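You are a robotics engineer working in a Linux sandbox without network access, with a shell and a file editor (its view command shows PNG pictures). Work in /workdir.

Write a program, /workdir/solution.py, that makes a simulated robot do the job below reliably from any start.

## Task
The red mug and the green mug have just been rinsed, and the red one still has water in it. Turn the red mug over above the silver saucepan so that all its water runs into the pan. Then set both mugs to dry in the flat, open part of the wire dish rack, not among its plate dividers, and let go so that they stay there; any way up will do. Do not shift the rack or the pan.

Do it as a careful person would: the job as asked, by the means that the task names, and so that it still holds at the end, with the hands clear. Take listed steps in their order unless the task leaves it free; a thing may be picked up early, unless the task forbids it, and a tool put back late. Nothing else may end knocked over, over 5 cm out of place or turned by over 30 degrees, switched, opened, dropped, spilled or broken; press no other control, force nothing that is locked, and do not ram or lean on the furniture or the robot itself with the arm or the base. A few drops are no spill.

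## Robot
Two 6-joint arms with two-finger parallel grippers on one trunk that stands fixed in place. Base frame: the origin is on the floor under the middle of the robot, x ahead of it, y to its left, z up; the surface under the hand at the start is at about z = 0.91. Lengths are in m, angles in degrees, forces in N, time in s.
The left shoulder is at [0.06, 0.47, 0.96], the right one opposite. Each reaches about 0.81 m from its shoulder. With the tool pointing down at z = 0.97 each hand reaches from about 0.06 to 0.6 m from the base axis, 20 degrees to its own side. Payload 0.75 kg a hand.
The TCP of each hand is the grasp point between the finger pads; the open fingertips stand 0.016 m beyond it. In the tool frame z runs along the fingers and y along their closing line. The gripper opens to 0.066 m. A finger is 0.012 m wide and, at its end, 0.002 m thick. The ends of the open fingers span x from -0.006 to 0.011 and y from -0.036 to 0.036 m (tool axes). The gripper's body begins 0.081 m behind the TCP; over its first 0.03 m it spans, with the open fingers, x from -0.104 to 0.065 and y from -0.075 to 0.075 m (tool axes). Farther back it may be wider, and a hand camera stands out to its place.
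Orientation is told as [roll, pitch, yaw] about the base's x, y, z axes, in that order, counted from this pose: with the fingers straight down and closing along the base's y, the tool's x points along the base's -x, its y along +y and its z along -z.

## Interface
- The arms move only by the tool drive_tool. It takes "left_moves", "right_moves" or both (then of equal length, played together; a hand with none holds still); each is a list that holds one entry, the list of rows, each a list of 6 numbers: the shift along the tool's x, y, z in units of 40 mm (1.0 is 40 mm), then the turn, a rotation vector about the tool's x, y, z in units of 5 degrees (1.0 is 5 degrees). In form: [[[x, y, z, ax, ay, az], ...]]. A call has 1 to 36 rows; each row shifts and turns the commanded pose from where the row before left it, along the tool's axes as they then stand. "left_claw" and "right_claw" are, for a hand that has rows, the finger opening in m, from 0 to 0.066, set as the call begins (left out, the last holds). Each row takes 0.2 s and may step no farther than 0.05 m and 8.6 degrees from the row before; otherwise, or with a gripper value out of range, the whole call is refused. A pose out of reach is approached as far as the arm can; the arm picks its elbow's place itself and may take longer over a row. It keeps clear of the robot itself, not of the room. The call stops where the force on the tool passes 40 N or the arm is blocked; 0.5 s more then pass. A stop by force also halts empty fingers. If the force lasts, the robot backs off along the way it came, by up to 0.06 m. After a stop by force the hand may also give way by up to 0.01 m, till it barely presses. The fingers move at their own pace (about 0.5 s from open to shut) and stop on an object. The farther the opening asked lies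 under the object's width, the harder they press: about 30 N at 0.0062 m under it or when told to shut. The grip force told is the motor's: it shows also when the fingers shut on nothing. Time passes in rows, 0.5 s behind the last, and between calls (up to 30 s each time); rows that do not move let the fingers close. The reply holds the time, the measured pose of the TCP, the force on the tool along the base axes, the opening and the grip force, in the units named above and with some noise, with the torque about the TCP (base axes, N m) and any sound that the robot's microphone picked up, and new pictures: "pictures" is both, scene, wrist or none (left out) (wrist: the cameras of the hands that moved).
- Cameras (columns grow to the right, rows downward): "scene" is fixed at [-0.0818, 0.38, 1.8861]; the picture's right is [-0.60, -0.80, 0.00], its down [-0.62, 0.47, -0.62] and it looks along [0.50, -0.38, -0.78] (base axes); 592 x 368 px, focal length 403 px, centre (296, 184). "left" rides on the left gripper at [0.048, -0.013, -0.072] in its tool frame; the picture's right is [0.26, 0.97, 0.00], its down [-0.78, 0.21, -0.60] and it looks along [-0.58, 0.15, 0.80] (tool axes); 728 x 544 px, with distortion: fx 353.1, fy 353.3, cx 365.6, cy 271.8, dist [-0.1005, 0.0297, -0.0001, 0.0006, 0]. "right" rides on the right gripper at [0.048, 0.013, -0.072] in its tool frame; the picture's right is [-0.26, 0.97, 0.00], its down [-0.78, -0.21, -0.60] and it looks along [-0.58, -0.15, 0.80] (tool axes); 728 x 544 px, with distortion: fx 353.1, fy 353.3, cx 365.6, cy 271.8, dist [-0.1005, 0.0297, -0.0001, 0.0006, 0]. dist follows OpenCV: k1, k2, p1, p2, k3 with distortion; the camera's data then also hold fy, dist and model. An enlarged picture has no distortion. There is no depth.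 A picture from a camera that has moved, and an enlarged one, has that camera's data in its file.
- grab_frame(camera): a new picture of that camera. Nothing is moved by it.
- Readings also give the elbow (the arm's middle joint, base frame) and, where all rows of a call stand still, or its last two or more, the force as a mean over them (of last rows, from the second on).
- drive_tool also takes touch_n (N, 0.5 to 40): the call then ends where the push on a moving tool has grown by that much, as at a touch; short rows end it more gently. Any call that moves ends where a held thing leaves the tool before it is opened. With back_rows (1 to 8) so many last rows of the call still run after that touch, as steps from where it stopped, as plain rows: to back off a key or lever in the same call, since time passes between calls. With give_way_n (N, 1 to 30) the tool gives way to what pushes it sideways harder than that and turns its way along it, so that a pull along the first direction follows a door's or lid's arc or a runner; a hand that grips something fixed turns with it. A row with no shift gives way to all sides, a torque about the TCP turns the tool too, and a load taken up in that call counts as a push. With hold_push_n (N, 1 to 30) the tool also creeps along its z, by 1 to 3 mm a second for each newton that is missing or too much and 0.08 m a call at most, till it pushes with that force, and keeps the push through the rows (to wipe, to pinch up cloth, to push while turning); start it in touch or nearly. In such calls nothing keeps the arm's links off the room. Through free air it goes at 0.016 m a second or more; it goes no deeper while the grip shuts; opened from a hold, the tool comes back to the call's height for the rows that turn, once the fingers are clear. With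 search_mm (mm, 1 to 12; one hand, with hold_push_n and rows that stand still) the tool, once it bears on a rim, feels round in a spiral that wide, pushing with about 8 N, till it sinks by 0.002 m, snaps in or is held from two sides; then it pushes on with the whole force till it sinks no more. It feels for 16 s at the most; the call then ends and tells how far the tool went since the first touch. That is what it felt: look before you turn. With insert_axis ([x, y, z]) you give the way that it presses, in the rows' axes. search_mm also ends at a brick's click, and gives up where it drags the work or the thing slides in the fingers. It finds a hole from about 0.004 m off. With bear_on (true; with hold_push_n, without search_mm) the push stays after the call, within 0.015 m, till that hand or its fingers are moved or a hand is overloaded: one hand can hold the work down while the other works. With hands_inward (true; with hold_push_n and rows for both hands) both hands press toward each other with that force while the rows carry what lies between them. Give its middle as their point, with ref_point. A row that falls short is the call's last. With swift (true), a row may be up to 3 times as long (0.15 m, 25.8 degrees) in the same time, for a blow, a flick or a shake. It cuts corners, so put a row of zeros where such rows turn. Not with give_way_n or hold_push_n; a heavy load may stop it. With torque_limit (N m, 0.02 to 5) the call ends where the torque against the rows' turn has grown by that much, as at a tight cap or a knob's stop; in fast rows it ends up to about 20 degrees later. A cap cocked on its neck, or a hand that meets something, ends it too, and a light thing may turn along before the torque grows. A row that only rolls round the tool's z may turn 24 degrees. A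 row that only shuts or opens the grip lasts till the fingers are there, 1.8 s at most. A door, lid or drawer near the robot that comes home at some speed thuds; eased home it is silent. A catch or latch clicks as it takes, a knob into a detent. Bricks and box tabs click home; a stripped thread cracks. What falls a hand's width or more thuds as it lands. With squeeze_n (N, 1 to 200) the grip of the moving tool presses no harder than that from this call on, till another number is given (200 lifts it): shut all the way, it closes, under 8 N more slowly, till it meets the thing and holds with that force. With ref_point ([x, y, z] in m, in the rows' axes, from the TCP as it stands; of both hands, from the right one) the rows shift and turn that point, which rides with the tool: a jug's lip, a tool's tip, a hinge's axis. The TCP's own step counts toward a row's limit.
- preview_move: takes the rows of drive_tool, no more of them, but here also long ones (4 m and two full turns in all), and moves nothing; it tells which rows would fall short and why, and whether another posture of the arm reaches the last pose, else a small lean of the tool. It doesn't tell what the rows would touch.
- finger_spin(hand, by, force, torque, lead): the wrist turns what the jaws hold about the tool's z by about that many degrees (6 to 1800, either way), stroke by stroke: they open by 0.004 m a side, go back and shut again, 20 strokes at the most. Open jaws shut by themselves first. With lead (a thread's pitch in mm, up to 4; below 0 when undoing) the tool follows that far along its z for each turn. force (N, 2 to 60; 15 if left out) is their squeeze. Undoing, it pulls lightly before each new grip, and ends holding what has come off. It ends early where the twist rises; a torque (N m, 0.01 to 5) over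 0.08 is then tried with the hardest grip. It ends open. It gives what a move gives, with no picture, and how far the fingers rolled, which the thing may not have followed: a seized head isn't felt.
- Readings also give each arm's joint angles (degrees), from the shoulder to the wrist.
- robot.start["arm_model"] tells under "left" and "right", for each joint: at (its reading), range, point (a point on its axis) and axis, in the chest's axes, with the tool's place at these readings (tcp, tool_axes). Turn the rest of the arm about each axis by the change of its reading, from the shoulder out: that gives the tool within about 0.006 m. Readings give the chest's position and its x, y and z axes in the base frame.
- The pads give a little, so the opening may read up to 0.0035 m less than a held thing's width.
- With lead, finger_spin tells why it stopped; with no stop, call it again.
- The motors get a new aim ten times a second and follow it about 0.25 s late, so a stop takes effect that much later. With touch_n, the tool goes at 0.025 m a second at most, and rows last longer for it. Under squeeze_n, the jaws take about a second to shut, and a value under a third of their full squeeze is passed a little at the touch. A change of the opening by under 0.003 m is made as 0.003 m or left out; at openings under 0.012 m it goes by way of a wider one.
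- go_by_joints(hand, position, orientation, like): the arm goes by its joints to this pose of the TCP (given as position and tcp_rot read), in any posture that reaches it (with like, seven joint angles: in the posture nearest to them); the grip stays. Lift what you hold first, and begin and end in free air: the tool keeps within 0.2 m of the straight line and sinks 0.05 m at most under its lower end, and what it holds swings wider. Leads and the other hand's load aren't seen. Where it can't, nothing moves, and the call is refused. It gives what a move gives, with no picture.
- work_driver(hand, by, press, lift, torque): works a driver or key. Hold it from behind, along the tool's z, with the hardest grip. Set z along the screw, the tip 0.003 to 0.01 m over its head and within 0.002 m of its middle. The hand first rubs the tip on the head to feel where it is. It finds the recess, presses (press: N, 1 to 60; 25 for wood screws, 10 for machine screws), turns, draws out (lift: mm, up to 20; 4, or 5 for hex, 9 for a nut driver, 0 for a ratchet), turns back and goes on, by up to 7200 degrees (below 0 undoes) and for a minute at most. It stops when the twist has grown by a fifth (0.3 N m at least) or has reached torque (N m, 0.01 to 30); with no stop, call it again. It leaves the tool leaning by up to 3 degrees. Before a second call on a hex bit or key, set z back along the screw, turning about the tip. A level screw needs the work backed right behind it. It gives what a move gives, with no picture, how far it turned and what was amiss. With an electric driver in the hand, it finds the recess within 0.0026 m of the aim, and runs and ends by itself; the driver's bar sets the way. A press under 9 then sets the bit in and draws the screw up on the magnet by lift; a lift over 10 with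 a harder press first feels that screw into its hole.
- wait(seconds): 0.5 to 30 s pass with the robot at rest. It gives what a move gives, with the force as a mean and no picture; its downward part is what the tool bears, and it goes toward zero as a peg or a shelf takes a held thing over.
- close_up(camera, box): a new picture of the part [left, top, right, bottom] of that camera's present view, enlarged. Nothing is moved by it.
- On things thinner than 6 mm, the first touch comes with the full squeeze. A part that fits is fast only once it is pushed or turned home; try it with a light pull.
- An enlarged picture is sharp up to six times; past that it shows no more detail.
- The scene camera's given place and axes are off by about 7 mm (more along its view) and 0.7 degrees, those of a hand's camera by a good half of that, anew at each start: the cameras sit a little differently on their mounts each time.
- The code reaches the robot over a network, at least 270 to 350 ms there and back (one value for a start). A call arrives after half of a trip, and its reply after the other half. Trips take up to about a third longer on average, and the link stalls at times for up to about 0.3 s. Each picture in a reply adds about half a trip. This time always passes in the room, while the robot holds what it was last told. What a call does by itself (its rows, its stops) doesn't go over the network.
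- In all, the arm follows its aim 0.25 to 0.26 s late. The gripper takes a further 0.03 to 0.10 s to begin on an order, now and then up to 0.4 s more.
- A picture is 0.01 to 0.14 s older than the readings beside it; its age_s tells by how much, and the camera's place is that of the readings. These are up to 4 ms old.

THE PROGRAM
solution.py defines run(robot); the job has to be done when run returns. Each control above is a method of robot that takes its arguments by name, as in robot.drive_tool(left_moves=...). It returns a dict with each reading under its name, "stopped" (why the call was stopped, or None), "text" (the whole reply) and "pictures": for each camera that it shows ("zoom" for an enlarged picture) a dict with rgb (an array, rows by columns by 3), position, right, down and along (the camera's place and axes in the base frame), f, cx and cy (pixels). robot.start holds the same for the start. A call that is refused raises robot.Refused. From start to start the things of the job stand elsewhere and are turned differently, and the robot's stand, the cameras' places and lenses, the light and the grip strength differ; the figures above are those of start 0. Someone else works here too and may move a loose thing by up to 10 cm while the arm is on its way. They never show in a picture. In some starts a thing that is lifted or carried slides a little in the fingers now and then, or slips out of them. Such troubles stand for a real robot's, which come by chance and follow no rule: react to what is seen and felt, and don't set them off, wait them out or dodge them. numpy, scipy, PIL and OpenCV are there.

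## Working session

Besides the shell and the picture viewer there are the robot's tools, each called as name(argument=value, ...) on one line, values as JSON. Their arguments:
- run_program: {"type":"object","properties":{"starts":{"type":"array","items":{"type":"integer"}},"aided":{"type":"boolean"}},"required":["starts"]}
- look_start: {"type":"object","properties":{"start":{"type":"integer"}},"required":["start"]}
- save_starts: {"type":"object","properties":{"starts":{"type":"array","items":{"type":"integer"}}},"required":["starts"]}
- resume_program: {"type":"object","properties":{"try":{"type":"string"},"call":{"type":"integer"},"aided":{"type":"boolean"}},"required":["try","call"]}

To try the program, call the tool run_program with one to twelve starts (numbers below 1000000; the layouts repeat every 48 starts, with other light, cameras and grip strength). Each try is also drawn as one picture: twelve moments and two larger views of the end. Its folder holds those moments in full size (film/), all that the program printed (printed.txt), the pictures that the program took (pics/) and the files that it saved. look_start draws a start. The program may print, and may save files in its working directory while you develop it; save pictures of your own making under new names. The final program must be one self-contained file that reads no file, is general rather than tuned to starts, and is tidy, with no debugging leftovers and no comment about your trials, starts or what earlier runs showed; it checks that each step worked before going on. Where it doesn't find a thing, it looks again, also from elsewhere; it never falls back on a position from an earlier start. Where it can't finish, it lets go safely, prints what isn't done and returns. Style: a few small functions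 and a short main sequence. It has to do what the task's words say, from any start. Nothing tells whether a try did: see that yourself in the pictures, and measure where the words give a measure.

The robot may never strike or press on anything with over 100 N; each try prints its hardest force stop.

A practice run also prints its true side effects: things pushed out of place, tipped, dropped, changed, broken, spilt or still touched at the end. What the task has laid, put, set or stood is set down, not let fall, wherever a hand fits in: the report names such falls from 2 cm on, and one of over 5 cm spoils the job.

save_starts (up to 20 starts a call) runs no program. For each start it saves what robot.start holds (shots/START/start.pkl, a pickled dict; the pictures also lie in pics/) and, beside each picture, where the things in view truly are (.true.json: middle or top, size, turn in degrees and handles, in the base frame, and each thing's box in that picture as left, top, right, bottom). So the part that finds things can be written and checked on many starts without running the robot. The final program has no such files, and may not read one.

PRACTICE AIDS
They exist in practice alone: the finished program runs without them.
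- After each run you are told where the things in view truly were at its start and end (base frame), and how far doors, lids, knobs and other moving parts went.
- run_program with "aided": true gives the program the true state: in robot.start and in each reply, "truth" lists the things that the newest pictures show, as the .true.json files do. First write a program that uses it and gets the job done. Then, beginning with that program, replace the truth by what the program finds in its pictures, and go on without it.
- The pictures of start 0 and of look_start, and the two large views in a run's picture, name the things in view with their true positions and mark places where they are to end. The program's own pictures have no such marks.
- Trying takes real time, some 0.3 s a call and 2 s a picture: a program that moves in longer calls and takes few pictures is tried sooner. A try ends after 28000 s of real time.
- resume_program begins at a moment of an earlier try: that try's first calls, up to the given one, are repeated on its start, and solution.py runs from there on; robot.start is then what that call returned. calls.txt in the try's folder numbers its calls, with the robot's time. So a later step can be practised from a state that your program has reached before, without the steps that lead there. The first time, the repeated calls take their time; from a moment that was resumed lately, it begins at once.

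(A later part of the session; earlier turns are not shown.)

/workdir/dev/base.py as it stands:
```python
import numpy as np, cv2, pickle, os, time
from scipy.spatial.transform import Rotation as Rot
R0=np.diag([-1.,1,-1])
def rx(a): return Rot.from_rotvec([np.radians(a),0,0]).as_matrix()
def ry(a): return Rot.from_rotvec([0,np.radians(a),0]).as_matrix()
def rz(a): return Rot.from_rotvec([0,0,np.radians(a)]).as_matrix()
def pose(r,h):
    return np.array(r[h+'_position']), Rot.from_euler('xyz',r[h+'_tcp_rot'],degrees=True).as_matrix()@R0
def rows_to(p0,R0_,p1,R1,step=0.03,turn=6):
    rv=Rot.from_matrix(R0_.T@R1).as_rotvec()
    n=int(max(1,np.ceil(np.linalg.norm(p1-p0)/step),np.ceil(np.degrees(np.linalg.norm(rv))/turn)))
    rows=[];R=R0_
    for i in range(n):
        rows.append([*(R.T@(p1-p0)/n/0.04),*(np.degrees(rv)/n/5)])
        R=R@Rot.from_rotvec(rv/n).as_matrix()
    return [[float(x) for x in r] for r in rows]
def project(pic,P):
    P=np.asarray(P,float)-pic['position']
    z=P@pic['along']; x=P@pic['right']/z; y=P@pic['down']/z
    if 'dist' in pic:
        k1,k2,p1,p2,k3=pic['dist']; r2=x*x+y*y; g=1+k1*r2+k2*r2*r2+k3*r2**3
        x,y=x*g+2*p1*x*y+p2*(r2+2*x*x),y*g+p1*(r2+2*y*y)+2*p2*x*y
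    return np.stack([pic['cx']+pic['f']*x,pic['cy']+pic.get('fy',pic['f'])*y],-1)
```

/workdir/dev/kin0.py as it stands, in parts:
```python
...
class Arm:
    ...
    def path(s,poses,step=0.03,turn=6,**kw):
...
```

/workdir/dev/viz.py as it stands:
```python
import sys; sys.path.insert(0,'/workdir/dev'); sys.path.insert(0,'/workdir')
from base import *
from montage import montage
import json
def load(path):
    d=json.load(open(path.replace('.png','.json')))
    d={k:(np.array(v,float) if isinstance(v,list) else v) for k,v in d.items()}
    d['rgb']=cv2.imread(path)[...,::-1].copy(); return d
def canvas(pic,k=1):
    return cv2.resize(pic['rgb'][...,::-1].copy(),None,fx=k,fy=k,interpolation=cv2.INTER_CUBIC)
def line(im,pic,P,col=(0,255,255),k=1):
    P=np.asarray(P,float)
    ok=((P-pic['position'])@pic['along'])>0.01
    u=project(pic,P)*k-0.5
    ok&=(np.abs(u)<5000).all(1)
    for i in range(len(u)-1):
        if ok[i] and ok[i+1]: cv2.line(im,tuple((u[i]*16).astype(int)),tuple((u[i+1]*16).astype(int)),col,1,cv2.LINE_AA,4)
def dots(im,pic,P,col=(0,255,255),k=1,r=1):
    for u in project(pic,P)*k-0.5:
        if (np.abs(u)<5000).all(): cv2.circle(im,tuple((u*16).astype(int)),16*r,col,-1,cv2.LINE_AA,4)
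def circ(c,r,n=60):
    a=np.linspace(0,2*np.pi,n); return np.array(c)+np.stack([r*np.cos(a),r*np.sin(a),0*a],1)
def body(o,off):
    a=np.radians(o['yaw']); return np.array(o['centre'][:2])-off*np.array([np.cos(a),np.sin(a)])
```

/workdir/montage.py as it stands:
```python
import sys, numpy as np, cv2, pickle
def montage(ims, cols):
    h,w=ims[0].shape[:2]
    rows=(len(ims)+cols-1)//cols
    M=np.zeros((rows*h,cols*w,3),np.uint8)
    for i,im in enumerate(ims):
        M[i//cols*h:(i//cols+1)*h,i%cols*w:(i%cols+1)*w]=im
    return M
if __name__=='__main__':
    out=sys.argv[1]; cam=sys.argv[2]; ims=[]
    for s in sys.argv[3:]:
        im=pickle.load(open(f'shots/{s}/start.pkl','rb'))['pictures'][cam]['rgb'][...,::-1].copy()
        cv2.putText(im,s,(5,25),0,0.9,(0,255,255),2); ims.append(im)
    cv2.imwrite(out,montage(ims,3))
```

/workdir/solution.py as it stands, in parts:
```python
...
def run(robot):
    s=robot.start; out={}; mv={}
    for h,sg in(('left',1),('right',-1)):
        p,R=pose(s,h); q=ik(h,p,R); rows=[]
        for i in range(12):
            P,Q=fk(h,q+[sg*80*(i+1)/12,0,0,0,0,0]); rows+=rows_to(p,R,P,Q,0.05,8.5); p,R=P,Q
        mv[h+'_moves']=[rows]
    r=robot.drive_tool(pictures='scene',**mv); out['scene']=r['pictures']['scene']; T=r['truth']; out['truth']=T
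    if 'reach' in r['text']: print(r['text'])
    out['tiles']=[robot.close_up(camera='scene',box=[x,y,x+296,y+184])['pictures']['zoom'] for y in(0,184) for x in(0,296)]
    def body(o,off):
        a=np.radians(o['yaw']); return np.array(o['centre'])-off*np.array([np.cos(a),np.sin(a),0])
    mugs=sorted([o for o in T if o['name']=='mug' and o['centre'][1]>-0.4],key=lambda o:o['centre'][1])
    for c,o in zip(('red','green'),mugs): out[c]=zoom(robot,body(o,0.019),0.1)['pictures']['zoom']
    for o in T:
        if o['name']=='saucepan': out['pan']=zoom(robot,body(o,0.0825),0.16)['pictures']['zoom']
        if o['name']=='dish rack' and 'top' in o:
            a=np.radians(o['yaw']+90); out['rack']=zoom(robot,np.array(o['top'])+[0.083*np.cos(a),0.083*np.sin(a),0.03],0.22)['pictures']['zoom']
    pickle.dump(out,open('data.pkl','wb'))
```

View /workdir/v/a.png

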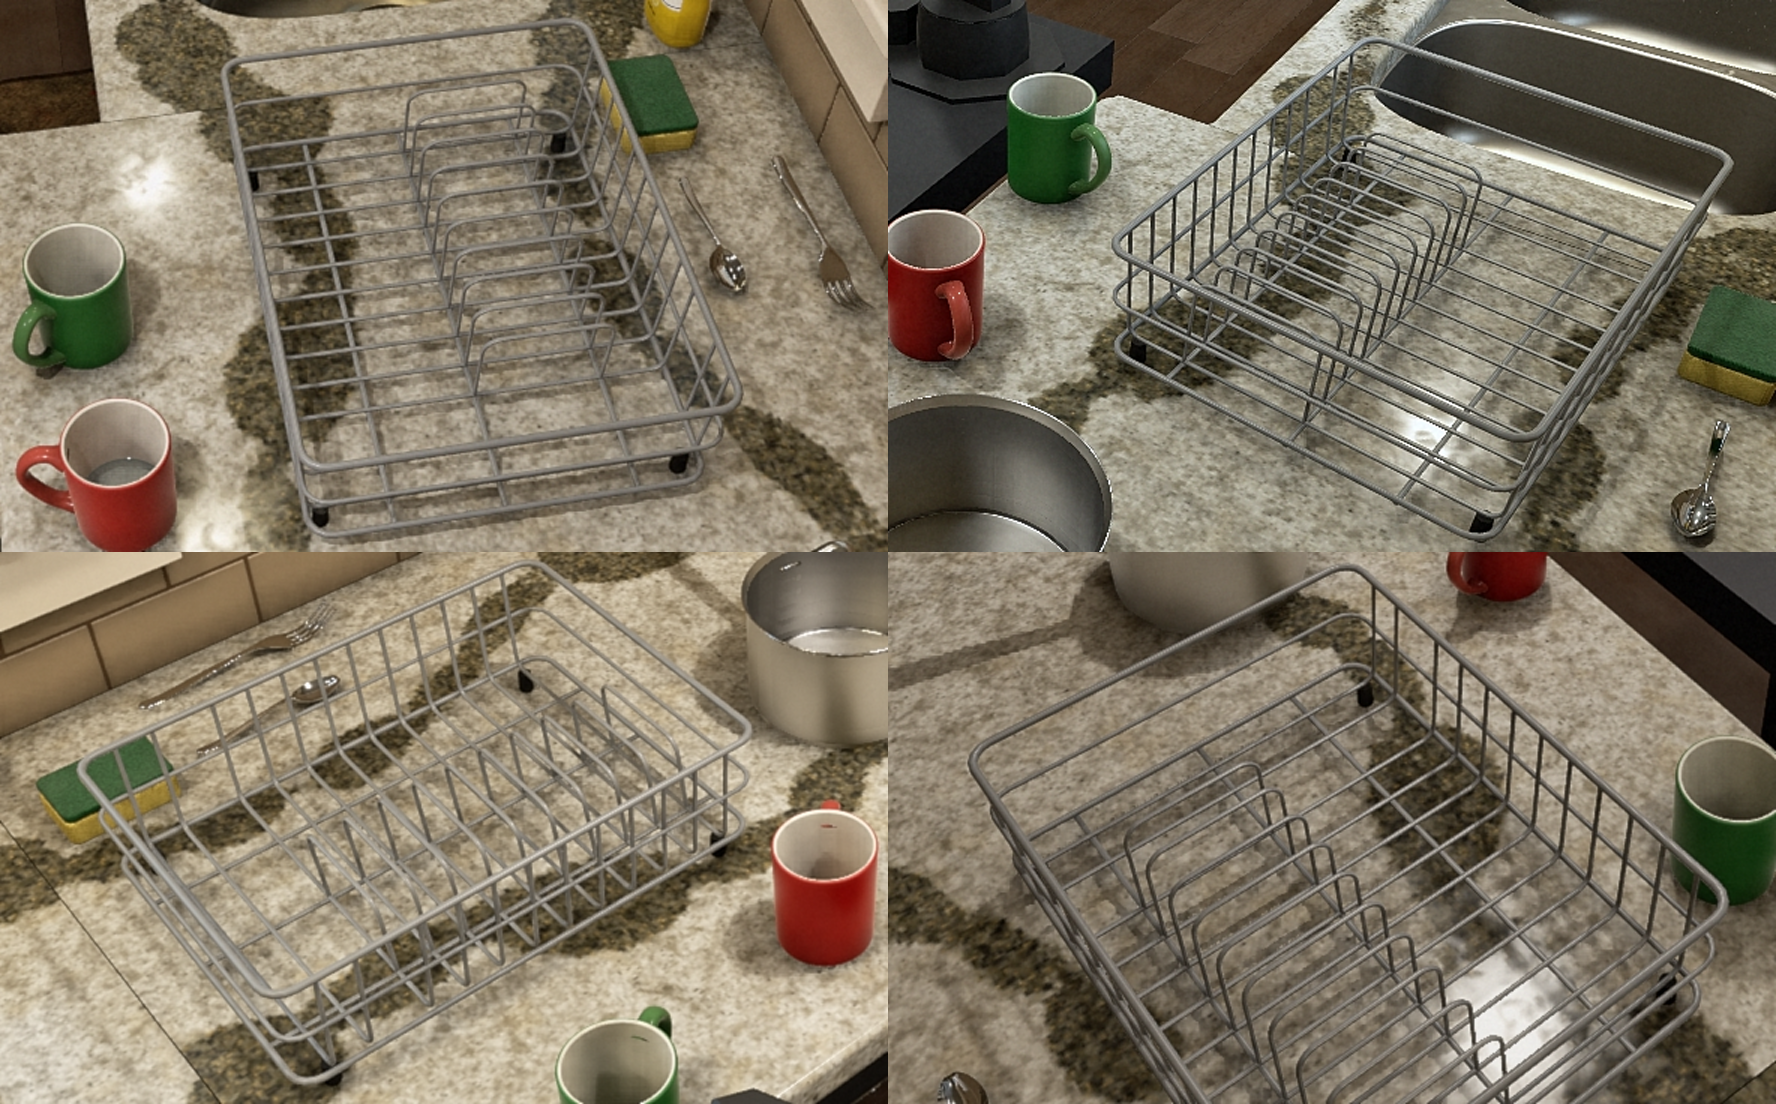

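```bash
cd /workdir; cat > dev/t_ridge.py <<'E'
import sys; sys.path.insert(0,'dev')
from viz import *
def bank(img,width,length,n=12):
    r=int(2.5*length); y,x=np.mgrid[-r:r+1,-r:r+1]; out=[]
    for a in np.arange(n)*np.pi/n:
        u=x*np.cos(a)+y*np.sin(a); v=(-x*np.sin(a)+y*np.cos(a))/width
        k=np.exp(-0.5*(u/length)**2-0.5*v*v); k=k*(1-v*v); k-=k.mean(); k/=np.abs(k).sum()
        out.append(cv2.filter2D(img,-1,k.astype(np.float32)))
    return np.array(out)
ims=[]
for s,key in ((14,'rack'),(6,'rack'),(9,'scene')):
    d=pickle.load(open(f'runs/006_start{s}/data.pkl','rb')); rgb=d[key]['rgb'].astype(np.float32)
    w,l=(1.2,5) if key=='rack' else (0.8,4)
    blue=(rgb[...,2]-rgb[...,0])/(rgb[...,2]+rgb[...,0]+20); lum=np.log(rgb.mean(2)+10)
    b=bank(blue,w,l); L=bank(lum,w,l)
    ims+= [np.clip(x*255,0,255).astype(np.uint8)[...,None].repeat(3,2) for x in (blue*4+0.7,b.max(0)/0.02,np.abs(L).max(0)/0.12)]
cv2.imwrite('v/a.png',montage(ims,3))
E
python3 dev/t_ridge.py
```

```text
(no output)
```

View /workdir/v/a.png

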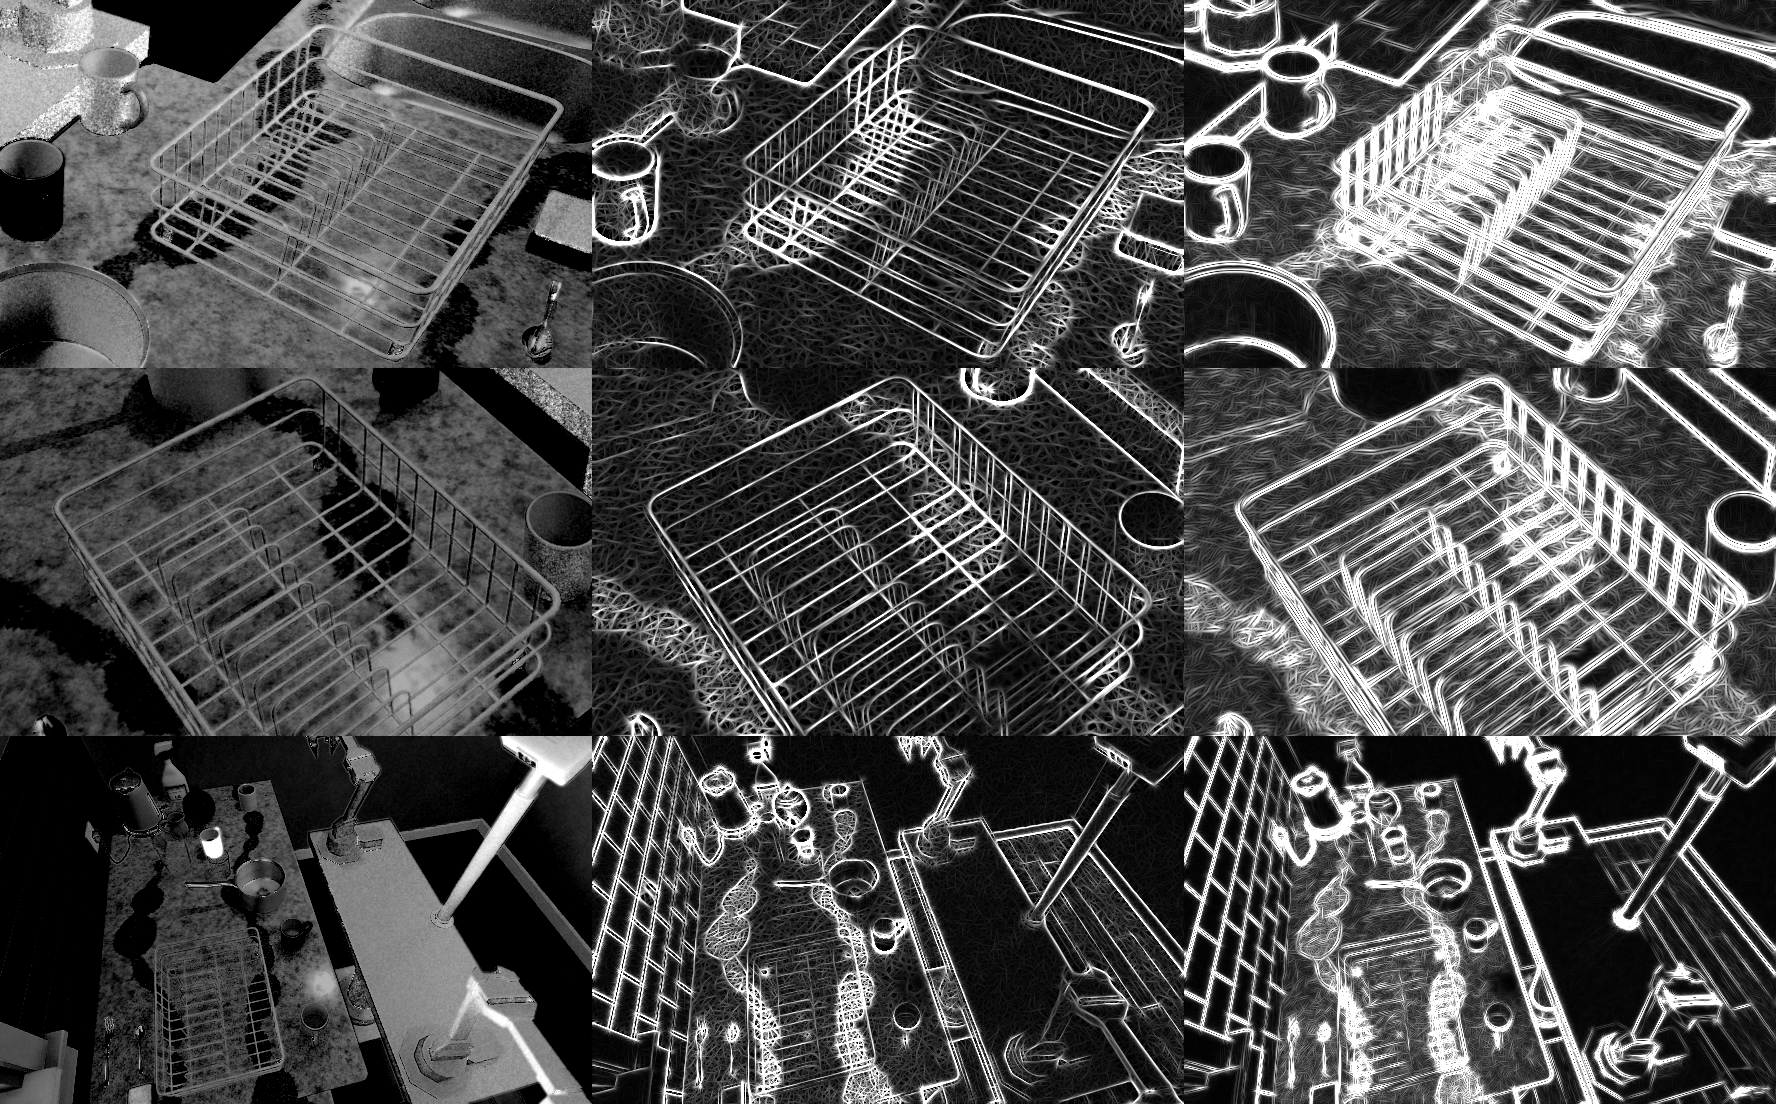

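```bash
cd /workdir; cat > dev/t_rack.py <<'E'
import sys; sys.path.insert(0,'dev')
from viz import *
from scipy.optimize import minimize
from scipy.ndimage import map_coordinates
def wire_map(pic,s):
    rgb=pic['rgb'].astype(np.float32)
    blue=(rgb[...,2]-rgb[...,0])/(rgb[...,2]+rgb[...,0]+20)
    g=lambda im,s:cv2.GaussianBlur(im,(0,0),s)
    d=g(blue,s)-g(blue,2.5*s)
    return np.tanh(d/np.sqrt(g(d*d,6*s)+0.003**2))
def samp(pic,F,P):
    u=project(pic,P)-0.5
    return map_coordinates(F,[u[...,1],u[...,0]],order=1)
def seg(a,b,d=0.004):
    a,b=np.array(a,float),np.array(b,float); return np.linspace(a,b,int(np.linalg.norm(b-a)/d)+2)
def rect(hx,hy,z,c=0.025):
    return np.vstack([seg([-hx+c,s*hy,z],[hx-c,s*hy,z]) for s in(1,-1)]+[seg([s*hx,-hy+c,z],[s*hx,hy-c,z]) for s in(1,-1)])
def place(P,v): return P@Rot.from_rotvec([v[4]*3,v[5]*3,0]).as_matrix().T@rz(np.degrees(v[3]*5)).T+v[:3]
D=[]
for s in (2,4,6,9,10,14,17,18,27,31):
    d=pickle.load(open(f'runs/006_start{s}/data.pkl','rb')); pic=d['rack']
    o=[o for o in d['truth'] if o['name']=='dish rack' and 'top' in o][0]; a=np.radians(o['yaw']+90)
    v=np.array([o['top'][0]+0.083*np.cos(a),o['top'][1]+0.083*np.sin(a),0.91,np.radians(o['yaw'])/5,0,0])
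    sc=pic['f']/np.linalg.norm(v[:3]-pic['position']); F=wire_map(pic,max(0.7,sc*0.0015))
    P=rect(0.207,0.157,0.122); best=max((samp(pic,F,place(P,v+[dx,dy,0,da,0,0])).mean(),dx,dy,da) for dx in np.arange(-0.04,0.04,0.003) for dy in np.arange(-0.04,0.04,0.003) for da in(-0.003,0,0.003))
    v0=v+[best[1],best[2],0,best[3],0,0]
    r=minimize(lambda w:-samp(pic,F,place(P,v0+w*1e-3)).mean()+1e-5*(w[2]**2)+1e-3*(w[4:]**2).sum(),np.zeros(6),method='Powell',bounds=[(-25,25)]*3+[(-4,4)]*3) if 0 else minimize(lambda w:-samp(pic,F,place(P,v0+w*1e-3)).mean()+1e-5*(w[2]**2)+1e-3*(w[4:]**2).sum(),np.zeros(6),method='Nelder-Mead',options=dict(initial_simplex=np.vstack([np.zeros(6),np.eye(6)*2]),xatol=0.05,fatol=1e-4))
    v1=v0+r.x*1e-3; print(s,round(sc),round(-r.fun,2),np.round((v1-v)*1000,1)); D.append((pic,F,v1))
pickle.dump(D,open('dev/rackfit.pkl','wb'))
def avg(P): return np.mean([samp(pic,F,place(P.reshape(-1,3),v)).reshape(P.shape[:-1]) for pic,F,v in D],0)
X=np.arange(-0.23,0.23,0.001);Y=np.arange(-0.18,0.18,0.001);Z=np.arange(0,0.14,0.001)
show=lambda a:np.clip(a*400+60,0,255).astype(np.uint8)[...,None].repeat(3,2)
# cross sections averaged along the long / short axis
yz=avg(np.stack(np.meshgrid(X[60:-60:4],Y,Z,indexing='ij'),-1)).mean(0)
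G=np.stack(np.meshgrid(X,Y[::3],Z,indexing='ij'),-1); A=avg(G); y3=Y[::3]
xz1=A[:,(y3>0.02)&(y3<0.08)].mean(1); xz2=A[:,(y3<-0.02)&(y3>-0.12)].mean(1)
from scipy.ndimage import maximum_filter
for n,a,u in(('yz',yz,Y),('xz div',xz1,X),('xz flat',xz2,X)):
    i,j=np.nonzero((a==maximum_filter(a,11))&(a>0.22)); print(n,[(int(round(u[p]*1000)),int(round(Z[q]*1000)),round(float(a[p,q]),2)) for p,q in zip(i,j)])
im=np.vstack([show(np.pad(yz,((50,50),(0,0))).T[::-1]),show(xz1.T[::-1]),show(xz2.T[::-1])])
cv2.imwrite('v/a.png',cv2.resize(im,None,fx=2,fy=2))
E
python3 dev/t_rack.py
```

```text
2 803 0.89 [ 7.2  2.7 -1.4  0.7  0.5  1.3]
4 775 0.8 [ 14.9 -13.8   5.8  -1.9   0.2   0.1]
6 919 0.63 [-1.8  4.2 -4.1  1.1  3.  -2.8]
9 748 0.4 [-27.1  -7.1  -0.3  -1.2  -0.9   0.2]
10 754 0.65 [-13.5  43.   -8.1   1.3   0.5   1. ]
14 773 0.4 [ 37.5 -39.5  -0.   -0.    0.5  -0.1]
17 1201 0.58 [-11.1  -5.7  -6.3  -0.5  -0.6   0.8]
18 793 0.5 [-32.   -4.3   1.5  -0.6  -1.8   0.9]
27 789 0.83 [ 2.4 -9.4 -0.1 -0.6 -1.4 -1.3]
31 808 0.61 [-40.4 -31.8  -0.1  -1.5   1.9   0.1]
yz [(-157, 122, 0.66), (-156, 72, 0.47), (-151, 24, 0.42), (-136, 123, 0.28), (-133, 76, 0.29), (-124, 99, 0.25), (-107, 131, 0.24), (-104, 113, 0.29), (-91, 39, 0.22), (-88, 18, 0.43), (-72, 71, 0.28), (-69, 90, 0.23), (-68, 48, 0.24), (-30, 127, 0.26), (-3, 20, 0.31), (9, 69, 0.23), (12, 63, 0.23), (87, 57, 0.22), (100, 22, 0.3), (103, 74, 0.29), (109, 62, 0.24), (113, 40, 0.25), (131, 75, 0.23), (134, 67, 0.24), (139, 116, 0.23), (143, 45, 0.31), (150, 83, 0.39), (151, 22, 0.3), (156, 71, 0.52), (157, 122, 0.67), (159, 5, 0.31), (165, 101, 0.35), (166, 50, 0.26), (167, 137, 0.23), (177, 74, 0.22), (177, 115, 0.24)]
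xz div [(-228, 40, 0.24), (-226, 139, 0.27), (-224, 96, 0.26), (-217, 113, 0.33), (-213, 65, 0.22), (-213, 105, 0.23), (-211, 54, 0.32), (-207, 122, 0.61), (-204, 75, 0.44), (-201, 26, 0.3), (-198, 7, 0.26), (-198, 114, 0.28), (-194, 88, 0.25), (-192, 34, 0.36), (-190, 63, 0.31), (-190, 136, 0.25), (-188, 122, 0.37), (-187, 11, 0.25), (-184, 53, 0.34), (-184, 106, 0.22), (-180, 128, 0.27), (-178, 74, 0.38), (-175, 120, 0.24), (-173, 51, 0.26), (-170, 94, 0.26), (-166, 0, 0.24), (-165, 37, 0.25), (-164, 129, 0.23), (-164, 135, 0.25), (-161, 87, 0.29), (-158, 65, 0.28), (-152, 48, 0.46), (-152, 103, 0.26), (-150, 70, 0.25), (-150, 125, 0.39), (-145, 17, 0.28), (-143, 111, 0.32), (-142, 138, 0.37), (-137, 36, 0.26), (-136, 103, 0.26), (-136, 126, 0.24), (-134, 0, 0.27), (-132, 118, 0.23), (-127, 139, 0.29), (-126, 79, 0.24), (-124, 102, 0.31), (-123, 48, 0.41), (-122, 126, 0.31), (-117, 119, 0.33), (-114, 24, 0.4), (-114, 136, 0.33), (-113, 83, 0.25), (-110, 8, 0.31), (-110, 91, 0.24), (-104, 34, 0.24), (-103, 0, 0.32), (-97, 20, 0.38), (-97, 104, 0.25), (-95, 77, 0.31), (-91, 124, 0.38), (-90, 47, 0.3), (-87, 137, 0.26), (-83, 24, 0.42), (-81, 89, 0.33), (-77, 9, 0.28), (-77, 112, 0.22), (-72, 84, 0.32), (-71, 0, 0.34), (-71, 133, 0.3), (-68, 75, 0.27), (-68, 100, 0.24), (-67, 139, 0.29), (-64, 23, 0.25), (-62, 124, 0.35), (-59, 11, 0.24), (-59, 48, 0.27), (-53, 23, 0.35), (-53, 33, 0.26), (-52, 88, 0.28), (-48, 66, 0.27), (-47, 99, 0.39), (-41, 86, 0.38), (-39, 139, 0.39), (-38, 0, 0.28), (-38, 76, 0.33), (-37, 119, 0.3), (-30, 33, 0.3), (-30, 124, 0.34), (-28, 48, 0.42), (-27, 11, 0.33), (-24, 22, 0.29), (-24, 63, 0.31), (-23, 39, 0.35), (-23, 108, 0.26), (-18, 98, 0.5), (-17, 68, 0.25), (-17, 134, 0.32), (-10, 139, 0.42), (-9, 108, 0.24), (-9, 118, 0.28), (-8, 77, 0.39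), (-3, 124, 0.3), (3, 49, 0.36), (4, 24, 0.32), (5, 107, 0.26), (7, 40, 0.25), (9, 60, 0.26), (9, 84, 0.23), (11, 32, 0.27), (12, 97, 0.5), (15, 8, 0.32), (17, 0, 0.28), (18, 139, 0.31), (19, 42, 0.27), (22, 76, 0.3), (32, 108, 0.25), (34, 24, 0.44), (35, 51, 0.29), (36, 65, 0.42), (40, 134, 0.25), (41, 14, 0.43), (42, 33, 0.28), (42, 96, 0.5), (48, 0, 0.33), (49, 43, 0.31), (49, 111, 0.23), (52, 81, 0.34), (56, 37, 0.22), (56, 50, 0.27), (61, 121, 0.33), (63, 87, 0.3), (64, 26, 0.51), (65, 50, 0.22), (67, 65, 0.44), (72, 97, 0.61), (72, 135, 0.25), (73, 35, 0.46), (74, 112, 0.23), (78, 2, 0.42), (82, 45, 0.47), (82, 82, 0.31), (85, 72, 0.23), (87, 126, 0.33), (97, 21, 0.5), (98, 63, 0.46), (101, 98, 0.59), (101, 111, 0.34), (104, 35, 0.37), (109, 3, 0.4), (111, 23, 0.26), (111, 85, 0.41), (112, 46, 0.29), (115, 127, 0.24), (118, 14, 0.24), (126, 67, 0.27), (128, 108, 0.37), (129, 27, 0.24), (129, 42, 0.33), (135, 35, 0.36), (135, 95, 0.35), (137, 15, 0.23), (137, 53, 0.24), (143, 124, 0.23), (144, 23, 0.51), (144, 46, 0.29), (144, 58, 0.23), (144, 82, 0.41), (145, 7, 0.38), (146, 117, 0.29), (151, 14, 0.41), (153, 35, 0.27), (157, 42, 0.25), (159, 2, 0.46), (159, 54, 0.34), (160, 99, 0.31), (160, 119, 0.23), (161, 26, 0.34), (162, 66, 0.23), (166, 33, 0.31), (167, 84, 0.28), (170, 110, 0.32), (171, 131, 0.5), (172, 54, 0.22), (174, 70, 0.36), (175, 22, 0.51), (178, 47, 0.23), (178, 119, 0.31), (184, 109, 0.27), (185, 38, 0.25), (185, 55, 0.3), (190, 1, 0.39), (193, 137, 0.25), (197, 85, 0.37), (198, 65, 0.26), (200, 25, 0.58), (207, 122, 0.78), (208, 13, 0.49), (209, 69, 0.56), (212, 41, 0.44), (216, 3, 0.44), (216, 133, 0.31), (218, 109, 0.25), (221, 54, 0.33), (227, 100, 0.31), (229, 46, 0.26), (229, 68, 0.23)]
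xz flat [(-230, 124, 0.22), (-225, 96, 0.36), (-217, 112, 0.34), (-214, 103, 0.23), (-213, 64, 0.31), (-210, 53, 0.27), (-207, 122, 0.44), (-204, 75, 0.47), (-201, 24, 0.27), (-201, 59, 0.24), (-198, 114, 0.31), (-192, 33, 0.29), (-189, 67, 0.39), (-188, 122, 0.32), (-185, 45, 0.23), (-184, 52, 0.24), (-181, 77, 0.29), (-164, 35, 0.33), (-164, 135, 0.25), (-163, 128, 0.24), (-159, 64, 0.31), (-155, 98, 0.28), (-152, 48, 0.27), (-151, 76, 0.32), (-151, 124, 0.25), (-147, 28, 0.22), (-144, 109, 0.29), (-142, 39, 0.23), (-139, 136, 0.23), (-136, 87, 0.23), (-135, 124, 0.22), (-132, 67, 0.22), (-127, 96, 0.38), (-124, 124, 0.26), (-122, 75, 0.32), (-116, 23, 0.3), (-112, 33, 0.26), (-112, 135, 0.29), (-108, 86, 0.26), (-104, 67, 0.32), (-99, 93, 0.3), (-95, 45, 0.24), (-91, 112, 0.25), (-87, 137, 0.31), (-84, 26, 0.39), (-80, 88, 0.31), (-78, 63, 0.29), (-78, 108, 0.29), (-76, 7, 0.22), (-75, 36, 0.22), (-72, 94, 0.26), (-66, 44, 0.29), (-66, 75, 0.23), (-65, 119, 0.23), (-54, 23, 0.45), (-51, 87, 0.34), (-48, 61, 0.34), (-46, 7, 0.28), (-46, 35, 0.26), (-44, 93, 0.23), (-43, 0, 0.24), (-42, 102, 0.23), (-37, 119, 0.24), (-36, 44, 0.24), (-24, 23, 0.4), (-23, 87, 0.28), (-20, 62, 0.37), (-17, 92, 0.25), (-17, 132, 0.22), (-15, 6, 0.3), (-15, 35, 0.29), (-14, 101, 0.26), (-10, 119, 0.23), (-10, 138, 0.23), (-8, 44, 0.34), (5, 24, 0.39), (9, 61, 0.41), (11, 14, 0.4), (11, 92, 0.24), (15, 35, 0.3), (18, 0, 0.28), (22, 43, 0.32), (22, 114, 0.28), (26, 49, 0.34), (31, 108, 0.23), (35, 24, 0.45), (38, 61, 0.37), (41, 93, 0.25), (42, 13, 0.47), (44, 35, 0.27), (48, 1, 0.34), (51, 42, 0.33), (56, 49, 0.39), (65, 23, 0.45), (67, 61, 0.3), (73, 11, 0.43), (73, 109, 0.3), (74, 35, 0.27), (78, 2, 0.38), (79, 43, 0.25), (86, 48, 0.3), (93, 116, 0.27), (96, 21, 0.54), (97, 62, 0.28), (97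, 94, 0.27), (100, 109, 0.34), (104, 35, 0.33), (109, 2, 0.32), (113, 60, 0.24), (119, 53, 0.24), (119, 115, 0.31), (126, 61, 0.24), (128, 41, 0.23), (128, 107, 0.34), (134, 97, 0.22), (136, 35, 0.25), (144, 24, 0.49), (144, 58, 0.29), (144, 82, 0.35), (145, 6, 0.31), (145, 114, 0.31), (147, 134, 0.27), (151, 14, 0.5), (156, 125, 0.28), (157, 42, 0.29), (159, 96, 0.23), (160, 1, 0.41), (160, 53, 0.34), (163, 66, 0.25), (167, 33, 0.31), (168, 82, 0.37), (171, 110, 0.23), (171, 131, 0.47), (174, 70, 0.35), (175, 22, 0.52), (178, 119, 0.28), (182, 126, 0.25), (185, 8, 0.36), (185, 55, 0.26), (185, 109, 0.27), (186, 38, 0.23), (191, 1, 0.31), (193, 138, 0.28), (197, 84, 0.39), (198, 65, 0.31), (200, 25, 0.69), (204, 76, 0.45), (207, 122, 0.62), (208, 14, 0.45), (208, 97, 0.24), (210, 68, 0.45), (212, 39, 0.43), (215, 5, 0.38), (215, 131, 0.28), (221, 54, 0.29), (223, 103, 0.33)]
```

View /workdir/v/a.png

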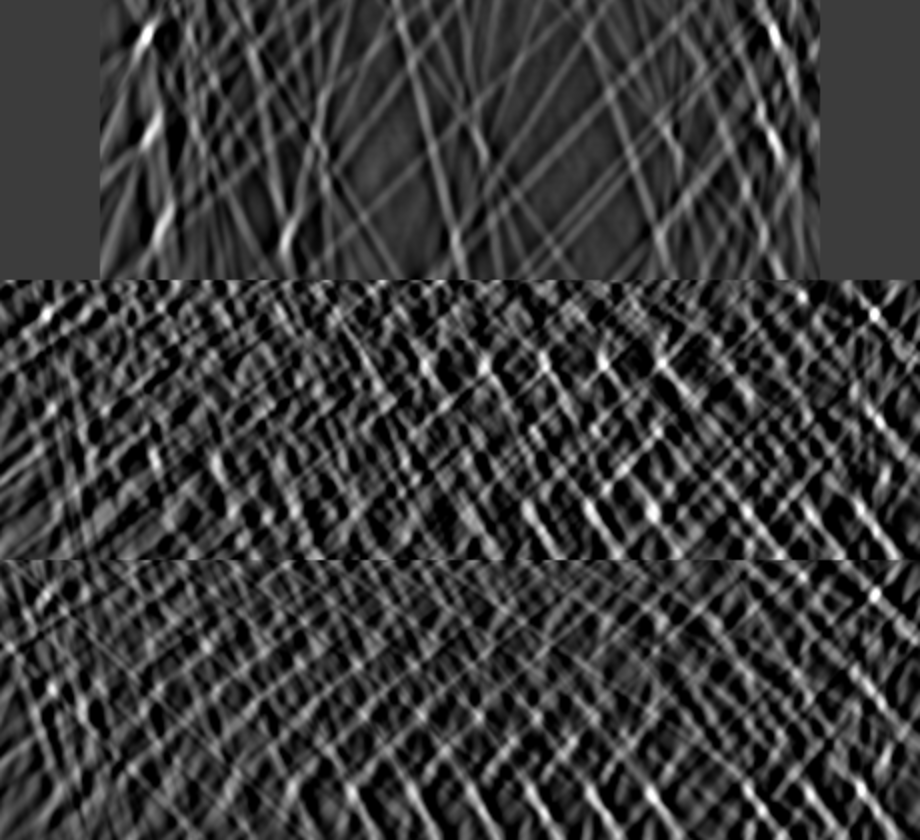

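```bash
cd /workdir; python3 - <<'E'
s=open('dev/t_rack.py').read()
s=s.replace("P=rect(0.207,0.157,0.122); best","P=np.vstack([rect(0.207,0.157,0.122),rect(0.200,0.151,0.024),rect(0.204,0.155,0.073)]); best")
s=s.replace("np.arange(-0.04,0.04,0.003)","np.arange(-0.05,0.05,0.002)").replace("for da in(-0.003,0,0.003)","for da in(-0.002,0.002)")
s=s.replace("a>0.22","a>0.42")
s=s.replace("im=np.vstack([show(np.pad","""xy=[avg(np.stack(np.meshgrid(X,Y,[z],indexing='ij'),-1))[...,0] for z in (0.023,0.097)]
cv2.imwrite('v/b.png',cv2.resize(np.hstack([show(a.T[::-1]) for a in xy]),None,fx=1.5,fy=1.5))
im=np.vstack([show(np.pad""")
open('dev/t_rack.py','w').write(s)
E
python3 dev/t_rack.py
```

```text
2 803 0.83 [7.  1.3 0.1 0.3 0.9 2.2]
4 775 0.58 [20.4  1.5 -1.4 -1.  -4.6  1.2]
6 919 0.62 [-1.5  1.9 -4.2  0.2  2.2  1.3]
9 748 0.55 [ -6.5 -12.6  -9.3  -2.1  -1.2  -6.4]
10 754 0.4 [-10.6   4.4   0.2   0.7   2.    0.8]
14 773 0.43 [ 7.5 11.7 -0.9 -1.1 -1.2  1.5]
17 1201 0.49 [-10.9  -3.9  -5.    0.   -0.6   0.3]
18 793 0.49 [31.8 -7.6  0.   0.2  0.6  0.8]
27 789 0.77 [ 0.4 -6.8  5.6 -0.6 -1.7 -1.5]
31 808 0.6 [ 1.4 13.8  7.4 -2.6  2.6 -2.4]
yz [(-156, 123, 0.74), (-155, 74, 0.73), (-151, 22, 0.7), (-87, 19, 0.66), (-3, 17, 0.5), (101, 14, 0.48), (151, 23, 0.54), (155, 73, 0.66), (156, 124, 0.66)]
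xz div [(-207, 121, 0.49), (-204, 75, 0.56), (-201, 23, 0.5), (-194, 83, 0.44), (-189, 62, 0.44), (-162, 84, 0.47), (-117, 81, 0.43), (-113, 23, 0.42), (-97, 139, 0.42), (-84, 20, 0.55), (-69, 77, 0.48), (-64, 59, 0.44), (-62, 81, 0.44), (-46, 99, 0.43), (-33, 81, 0.45), (-17, 97, 0.46), (-10, 42, 0.45), (15, 4, 0.48), (19, 42, 0.51), (23, 77, 0.59), (30, 56, 0.47), (39, 14, 0.46), (46, 0, 0.5), (49, 43, 0.53), (53, 76, 0.63), (55, 116, 0.49), (58, 125, 0.45), (61, 56, 0.42), (68, 18, 0.44), (71, 98, 0.44), (77, 0, 0.44), (80, 43, 0.54), (85, 116, 0.43), (94, 24, 0.45), (100, 98, 0.56), (112, 82, 0.45), (130, 41, 0.47), (130, 100, 0.43), (143, 23, 0.5), (151, 12, 0.47), (159, 2, 0.44), (174, 23, 0.44), (184, 10, 0.42), (200, 24, 0.7), (204, 74, 0.66), (206, 122, 0.44), (209, 12, 0.49)]
xz flat [(-207, 122, 0.61), (-204, 74, 0.59), (-199, 22, 0.5), (-89, 80, 0.47), (-83, 20, 0.43), (-61, 80, 0.51), (-53, 20, 0.47), (-39, 43, 0.43), (-33, 80, 0.52), (-10, 42, 0.52), (-5, 80, 0.47), (20, 42, 0.56), (24, 80, 0.42), (35, 24, 0.46), (49, 42, 0.56), (65, 24, 0.48), (79, 42, 0.55), (94, 23, 0.44), (144, 23, 0.52), (158, 43, 0.43), (160, 1, 0.42), (174, 23, 0.44), (184, 8, 0.43), (200, 23, 0.6), (204, 73, 0.65), (206, 121, 0.42), (209, 12, 0.42)]
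```

View /workdir/v/b.png

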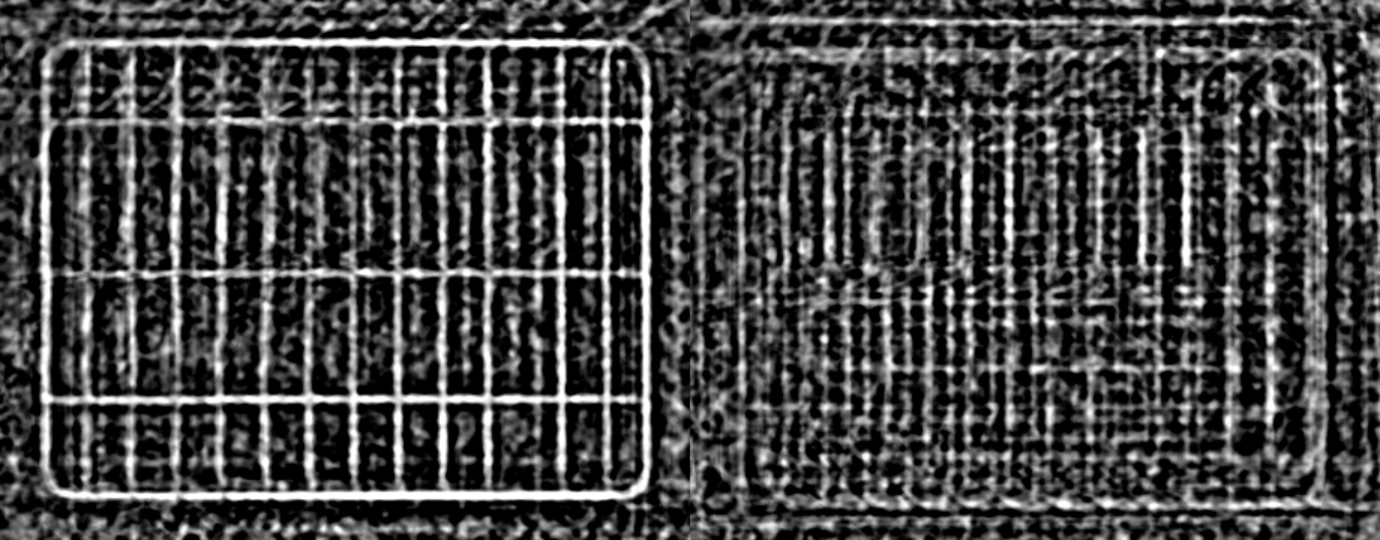

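```bash
cd /workdir; cat > dev/t_rack2.py <<'E'
exec(open('dev/t_rack.py').read().split('D=[]')[0])
D=pickle.load(open('dev/rackfit.pkl','rb'))
par=dict(tx=207,ty=156.5,tz=122,mx=204,my=155,mz=74,bx=200,by=151,bz=23,c0=-173,c9=94,c10=144,c11=174,cz=22,l0=-87,l1=-3,l2=101,lz=18,d0=130,d9=-135,dz=98)
def model(p):
    p={k:v/1000 for k,v in p.items()}
    return np.vstack([rect(p['tx'],p['ty'],p['tz']),rect(p['mx'],p['my'],p['mz']),rect(p['bx'],p['by'],p['bz'])]
     +[seg([x,-0.135,p['cz']],[x,0.135,p['cz']]) for x in [*np.linspace(p['c0'],p['c9'],10),p['c10'],p['c11']]]
     +[seg([-0.19,p[k],p['lz']],[0.19,p[k],p['lz']]) for k in('l0','l1','l2')]
     +[seg([x,0.012,p['dz']],[x,0.09,p['dz']]) for x in np.linspace(p['d0'],p['d9'],10)])
V=[v for _,_,v in D]
for it in range(3):
    P=model(par)
    for i,(pic,F,_) in enumerate(D):
        v0=V[i]
        if it==0:
            b=max((samp(pic,F,place(P[::3],v0+[dx,dy,dz,0,-v0[4],-v0[5]])).mean(),dx,dy,dz) for dx in np.arange(-0.016,0.017,0.002) for dy in np.arange(-0.016,0.017,0.002) for dz in (-0.01,-0.005,0,0.005,0.01)); v0=v0+[b[1],b[2],b[3],0,-v0[4],-v0[5]]
        r=minimize(lambda w:-samp(pic,F,place(P,v0+w*1e-3)).mean(),np.zeros(6),method='Nelder-Mead',options=dict(initial_simplex=np.vstack([np.zeros(6),np.eye(6)*2]),xatol=0.05,fatol=1e-4)); V[i]=v0+r.x*1e-3
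        if it==2: print(round(-r.fun,2),np.round(V[i]*[1,1,1,286.5,171.9,171.9],3))
    for k in par:
        c=[(np.mean([samp(pic,F,place(model({**par,k:par[k]+d}),v)).mean() for (pic,F,_),v in zip(D,V)]),d) for d in np.arange(-3,3.1,0.5)]
        par[k]+=float(max(c)[1])
print(par)
ims=[]
for i in (0,5):
    pic=D[i][0]; im=canvas(pic,1.5); dots(im,pic,place(model(par)[::2],V[i]),k=1.5); ims.append(im)
cv2.imwrite('v/a.png',montage(ims,2))
E
python3 dev/t_rack2.py
```

```text
0.83 [  0.728   0.155   0.906 -89.841   0.417   0.845]
0.77 [ 0.662  0.264  0.921 86.549 -0.228  0.535]
0.67 [  0.703   0.138   0.905 -86.732   0.377  -0.182]
0.77 [  0.664   0.185   0.899 -90.468   0.097  -0.408]
0.68 [  0.816   0.19    0.93  -89.717   0.335   0.485]
0.74 [ 0.688  0.199  0.922 84.366 -0.209 -1.118]
0.51 [ 6.5900e-01  1.4500e-01  9.0500e-01 -9.0048e+01 -2.5700e-01  1.7000e-02]
0.78 [ 0.66   0.242  0.933 89.286 -0.438  0.106]
0.83 [  0.628   0.171   0.916 -92.256  -0.311  -0.856]
0.71 [  0.619   0.204   0.921 -90.017   0.11    0.623]
{'tx': 205.5, 'ty': 156.5, 'tz': 122.0, 'mx': 204.0, 'my': 155.5, 'mz': 73.5, 'bx': 200.0, 'by': 151.0, 'bz': 22.0, 'c0': -173.5, 'c9': 94.5, 'c10': 144.0, 'c11': 173.5, 'cz': 22.0, 'l0': -87.5, 'l1': -3.0, 'l2': 99.5, 'lz': 19.5, 'd0': 130.5, 'd9': -137.5, 'dz': 97.0}
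```

View /workdir/v/a.png

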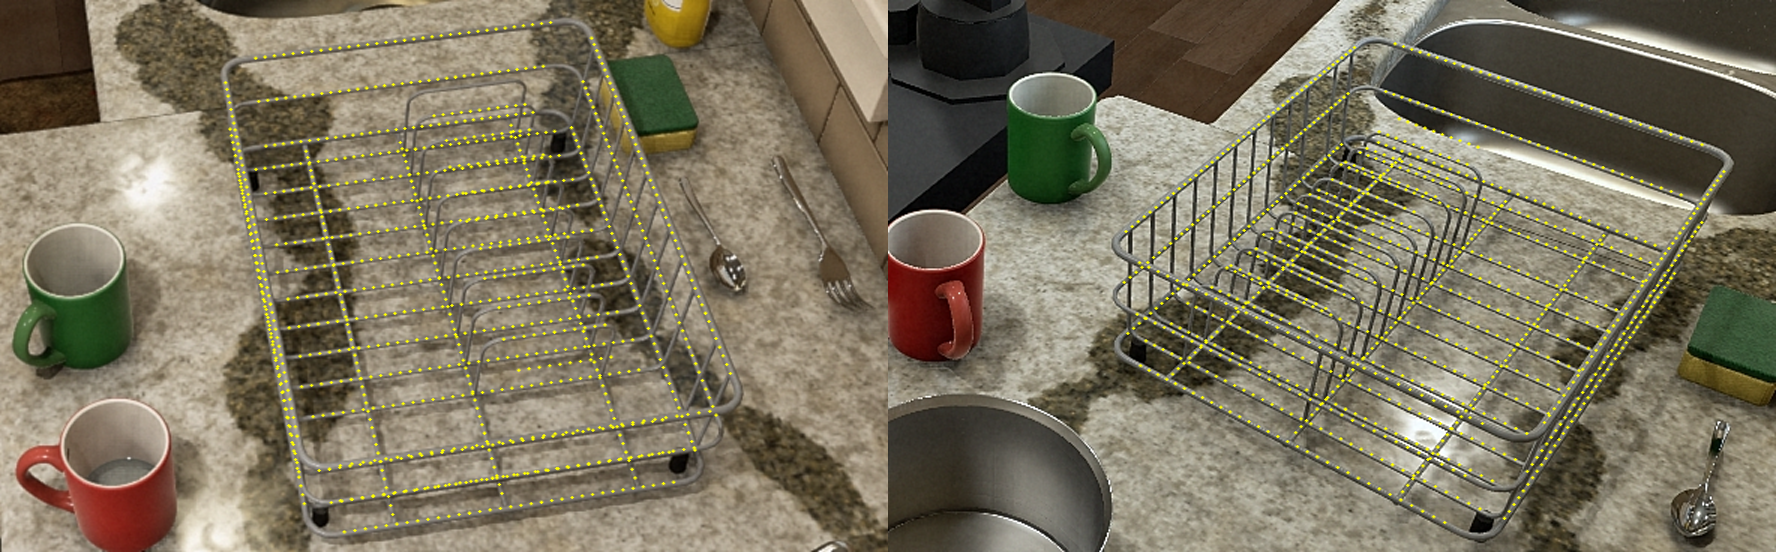

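```bash
cd /workdir; cat >> dev/t_rack2.py <<'E'
from scipy.ndimage import maximum_filter
def avg(P): return np.mean([samp(pic,F,place(P.reshape(-1,3),v)).reshape(P.shape[:-1]) for (pic,F,_),v in zip(D,V)],0)
X=np.arange(-0.2,0.2,0.001);Z=np.arange(0.06,0.13,0.001)
a=avg(np.stack(np.meshgrid(X,np.arange(0.015,0.085,0.003),Z,indexing='ij'),-1)).mean(1)-avg(np.stack(np.meshgrid(X,-np.arange(0.015,0.085,0.003),Z,indexing='ij'),-1)).mean(1)*0.5
i,j=np.nonzero((a==maximum_filter(a,11))&(a>0.42)); print([(int(round(X[p]*1000)),int(round(Z[q]*1000)),round(float(a[p,q]),2)) for p,q in zip(i,j)])
Y=np.arange(-0.18,0.18,0.001);Z=np.arange(0,0.14,0.001)
show=lambda a:np.clip(a*400+60,0,255).astype(np.uint8)[...,None].repeat(3,2)
ims=[show(avg(np.stack(np.meshgrid(xs,Y,Z,indexing='ij'),-1)).mean(0).T[::-1]) for xs in (np.linspace(0.1305,-0.1375,10),np.linspace(-0.1735,0.0945,10))]
cv2.imwrite('v/b.png',cv2.resize(np.hstack(ims),None,fx=2,fy=2))
ims=[]
for i in (0,2):
    pic=D[i][0]; im=canvas(pic,1.5); dots(im,pic,place(model(par)[-210::2],V[i]),k=1.5); ims.append(im)
cv2.imwrite('v/a.png',np.vstack([montage(ims,2),cv2.resize(cv2.imread('v/b.png'),(1776,345))]))
E
python3 dev/t_rack2.py | tail -1
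```

```text
[(-167, 97, 0.61), (-138, 97, 0.81), (-108, 97, 0.83), (-78, 97, 0.76), (-48, 97, 0.72), (-19, 97, 0.67), (12, 97, 0.81), (41, 97, 0.92), (71, 97, 0.84), (101, 97, 0.84)]
```

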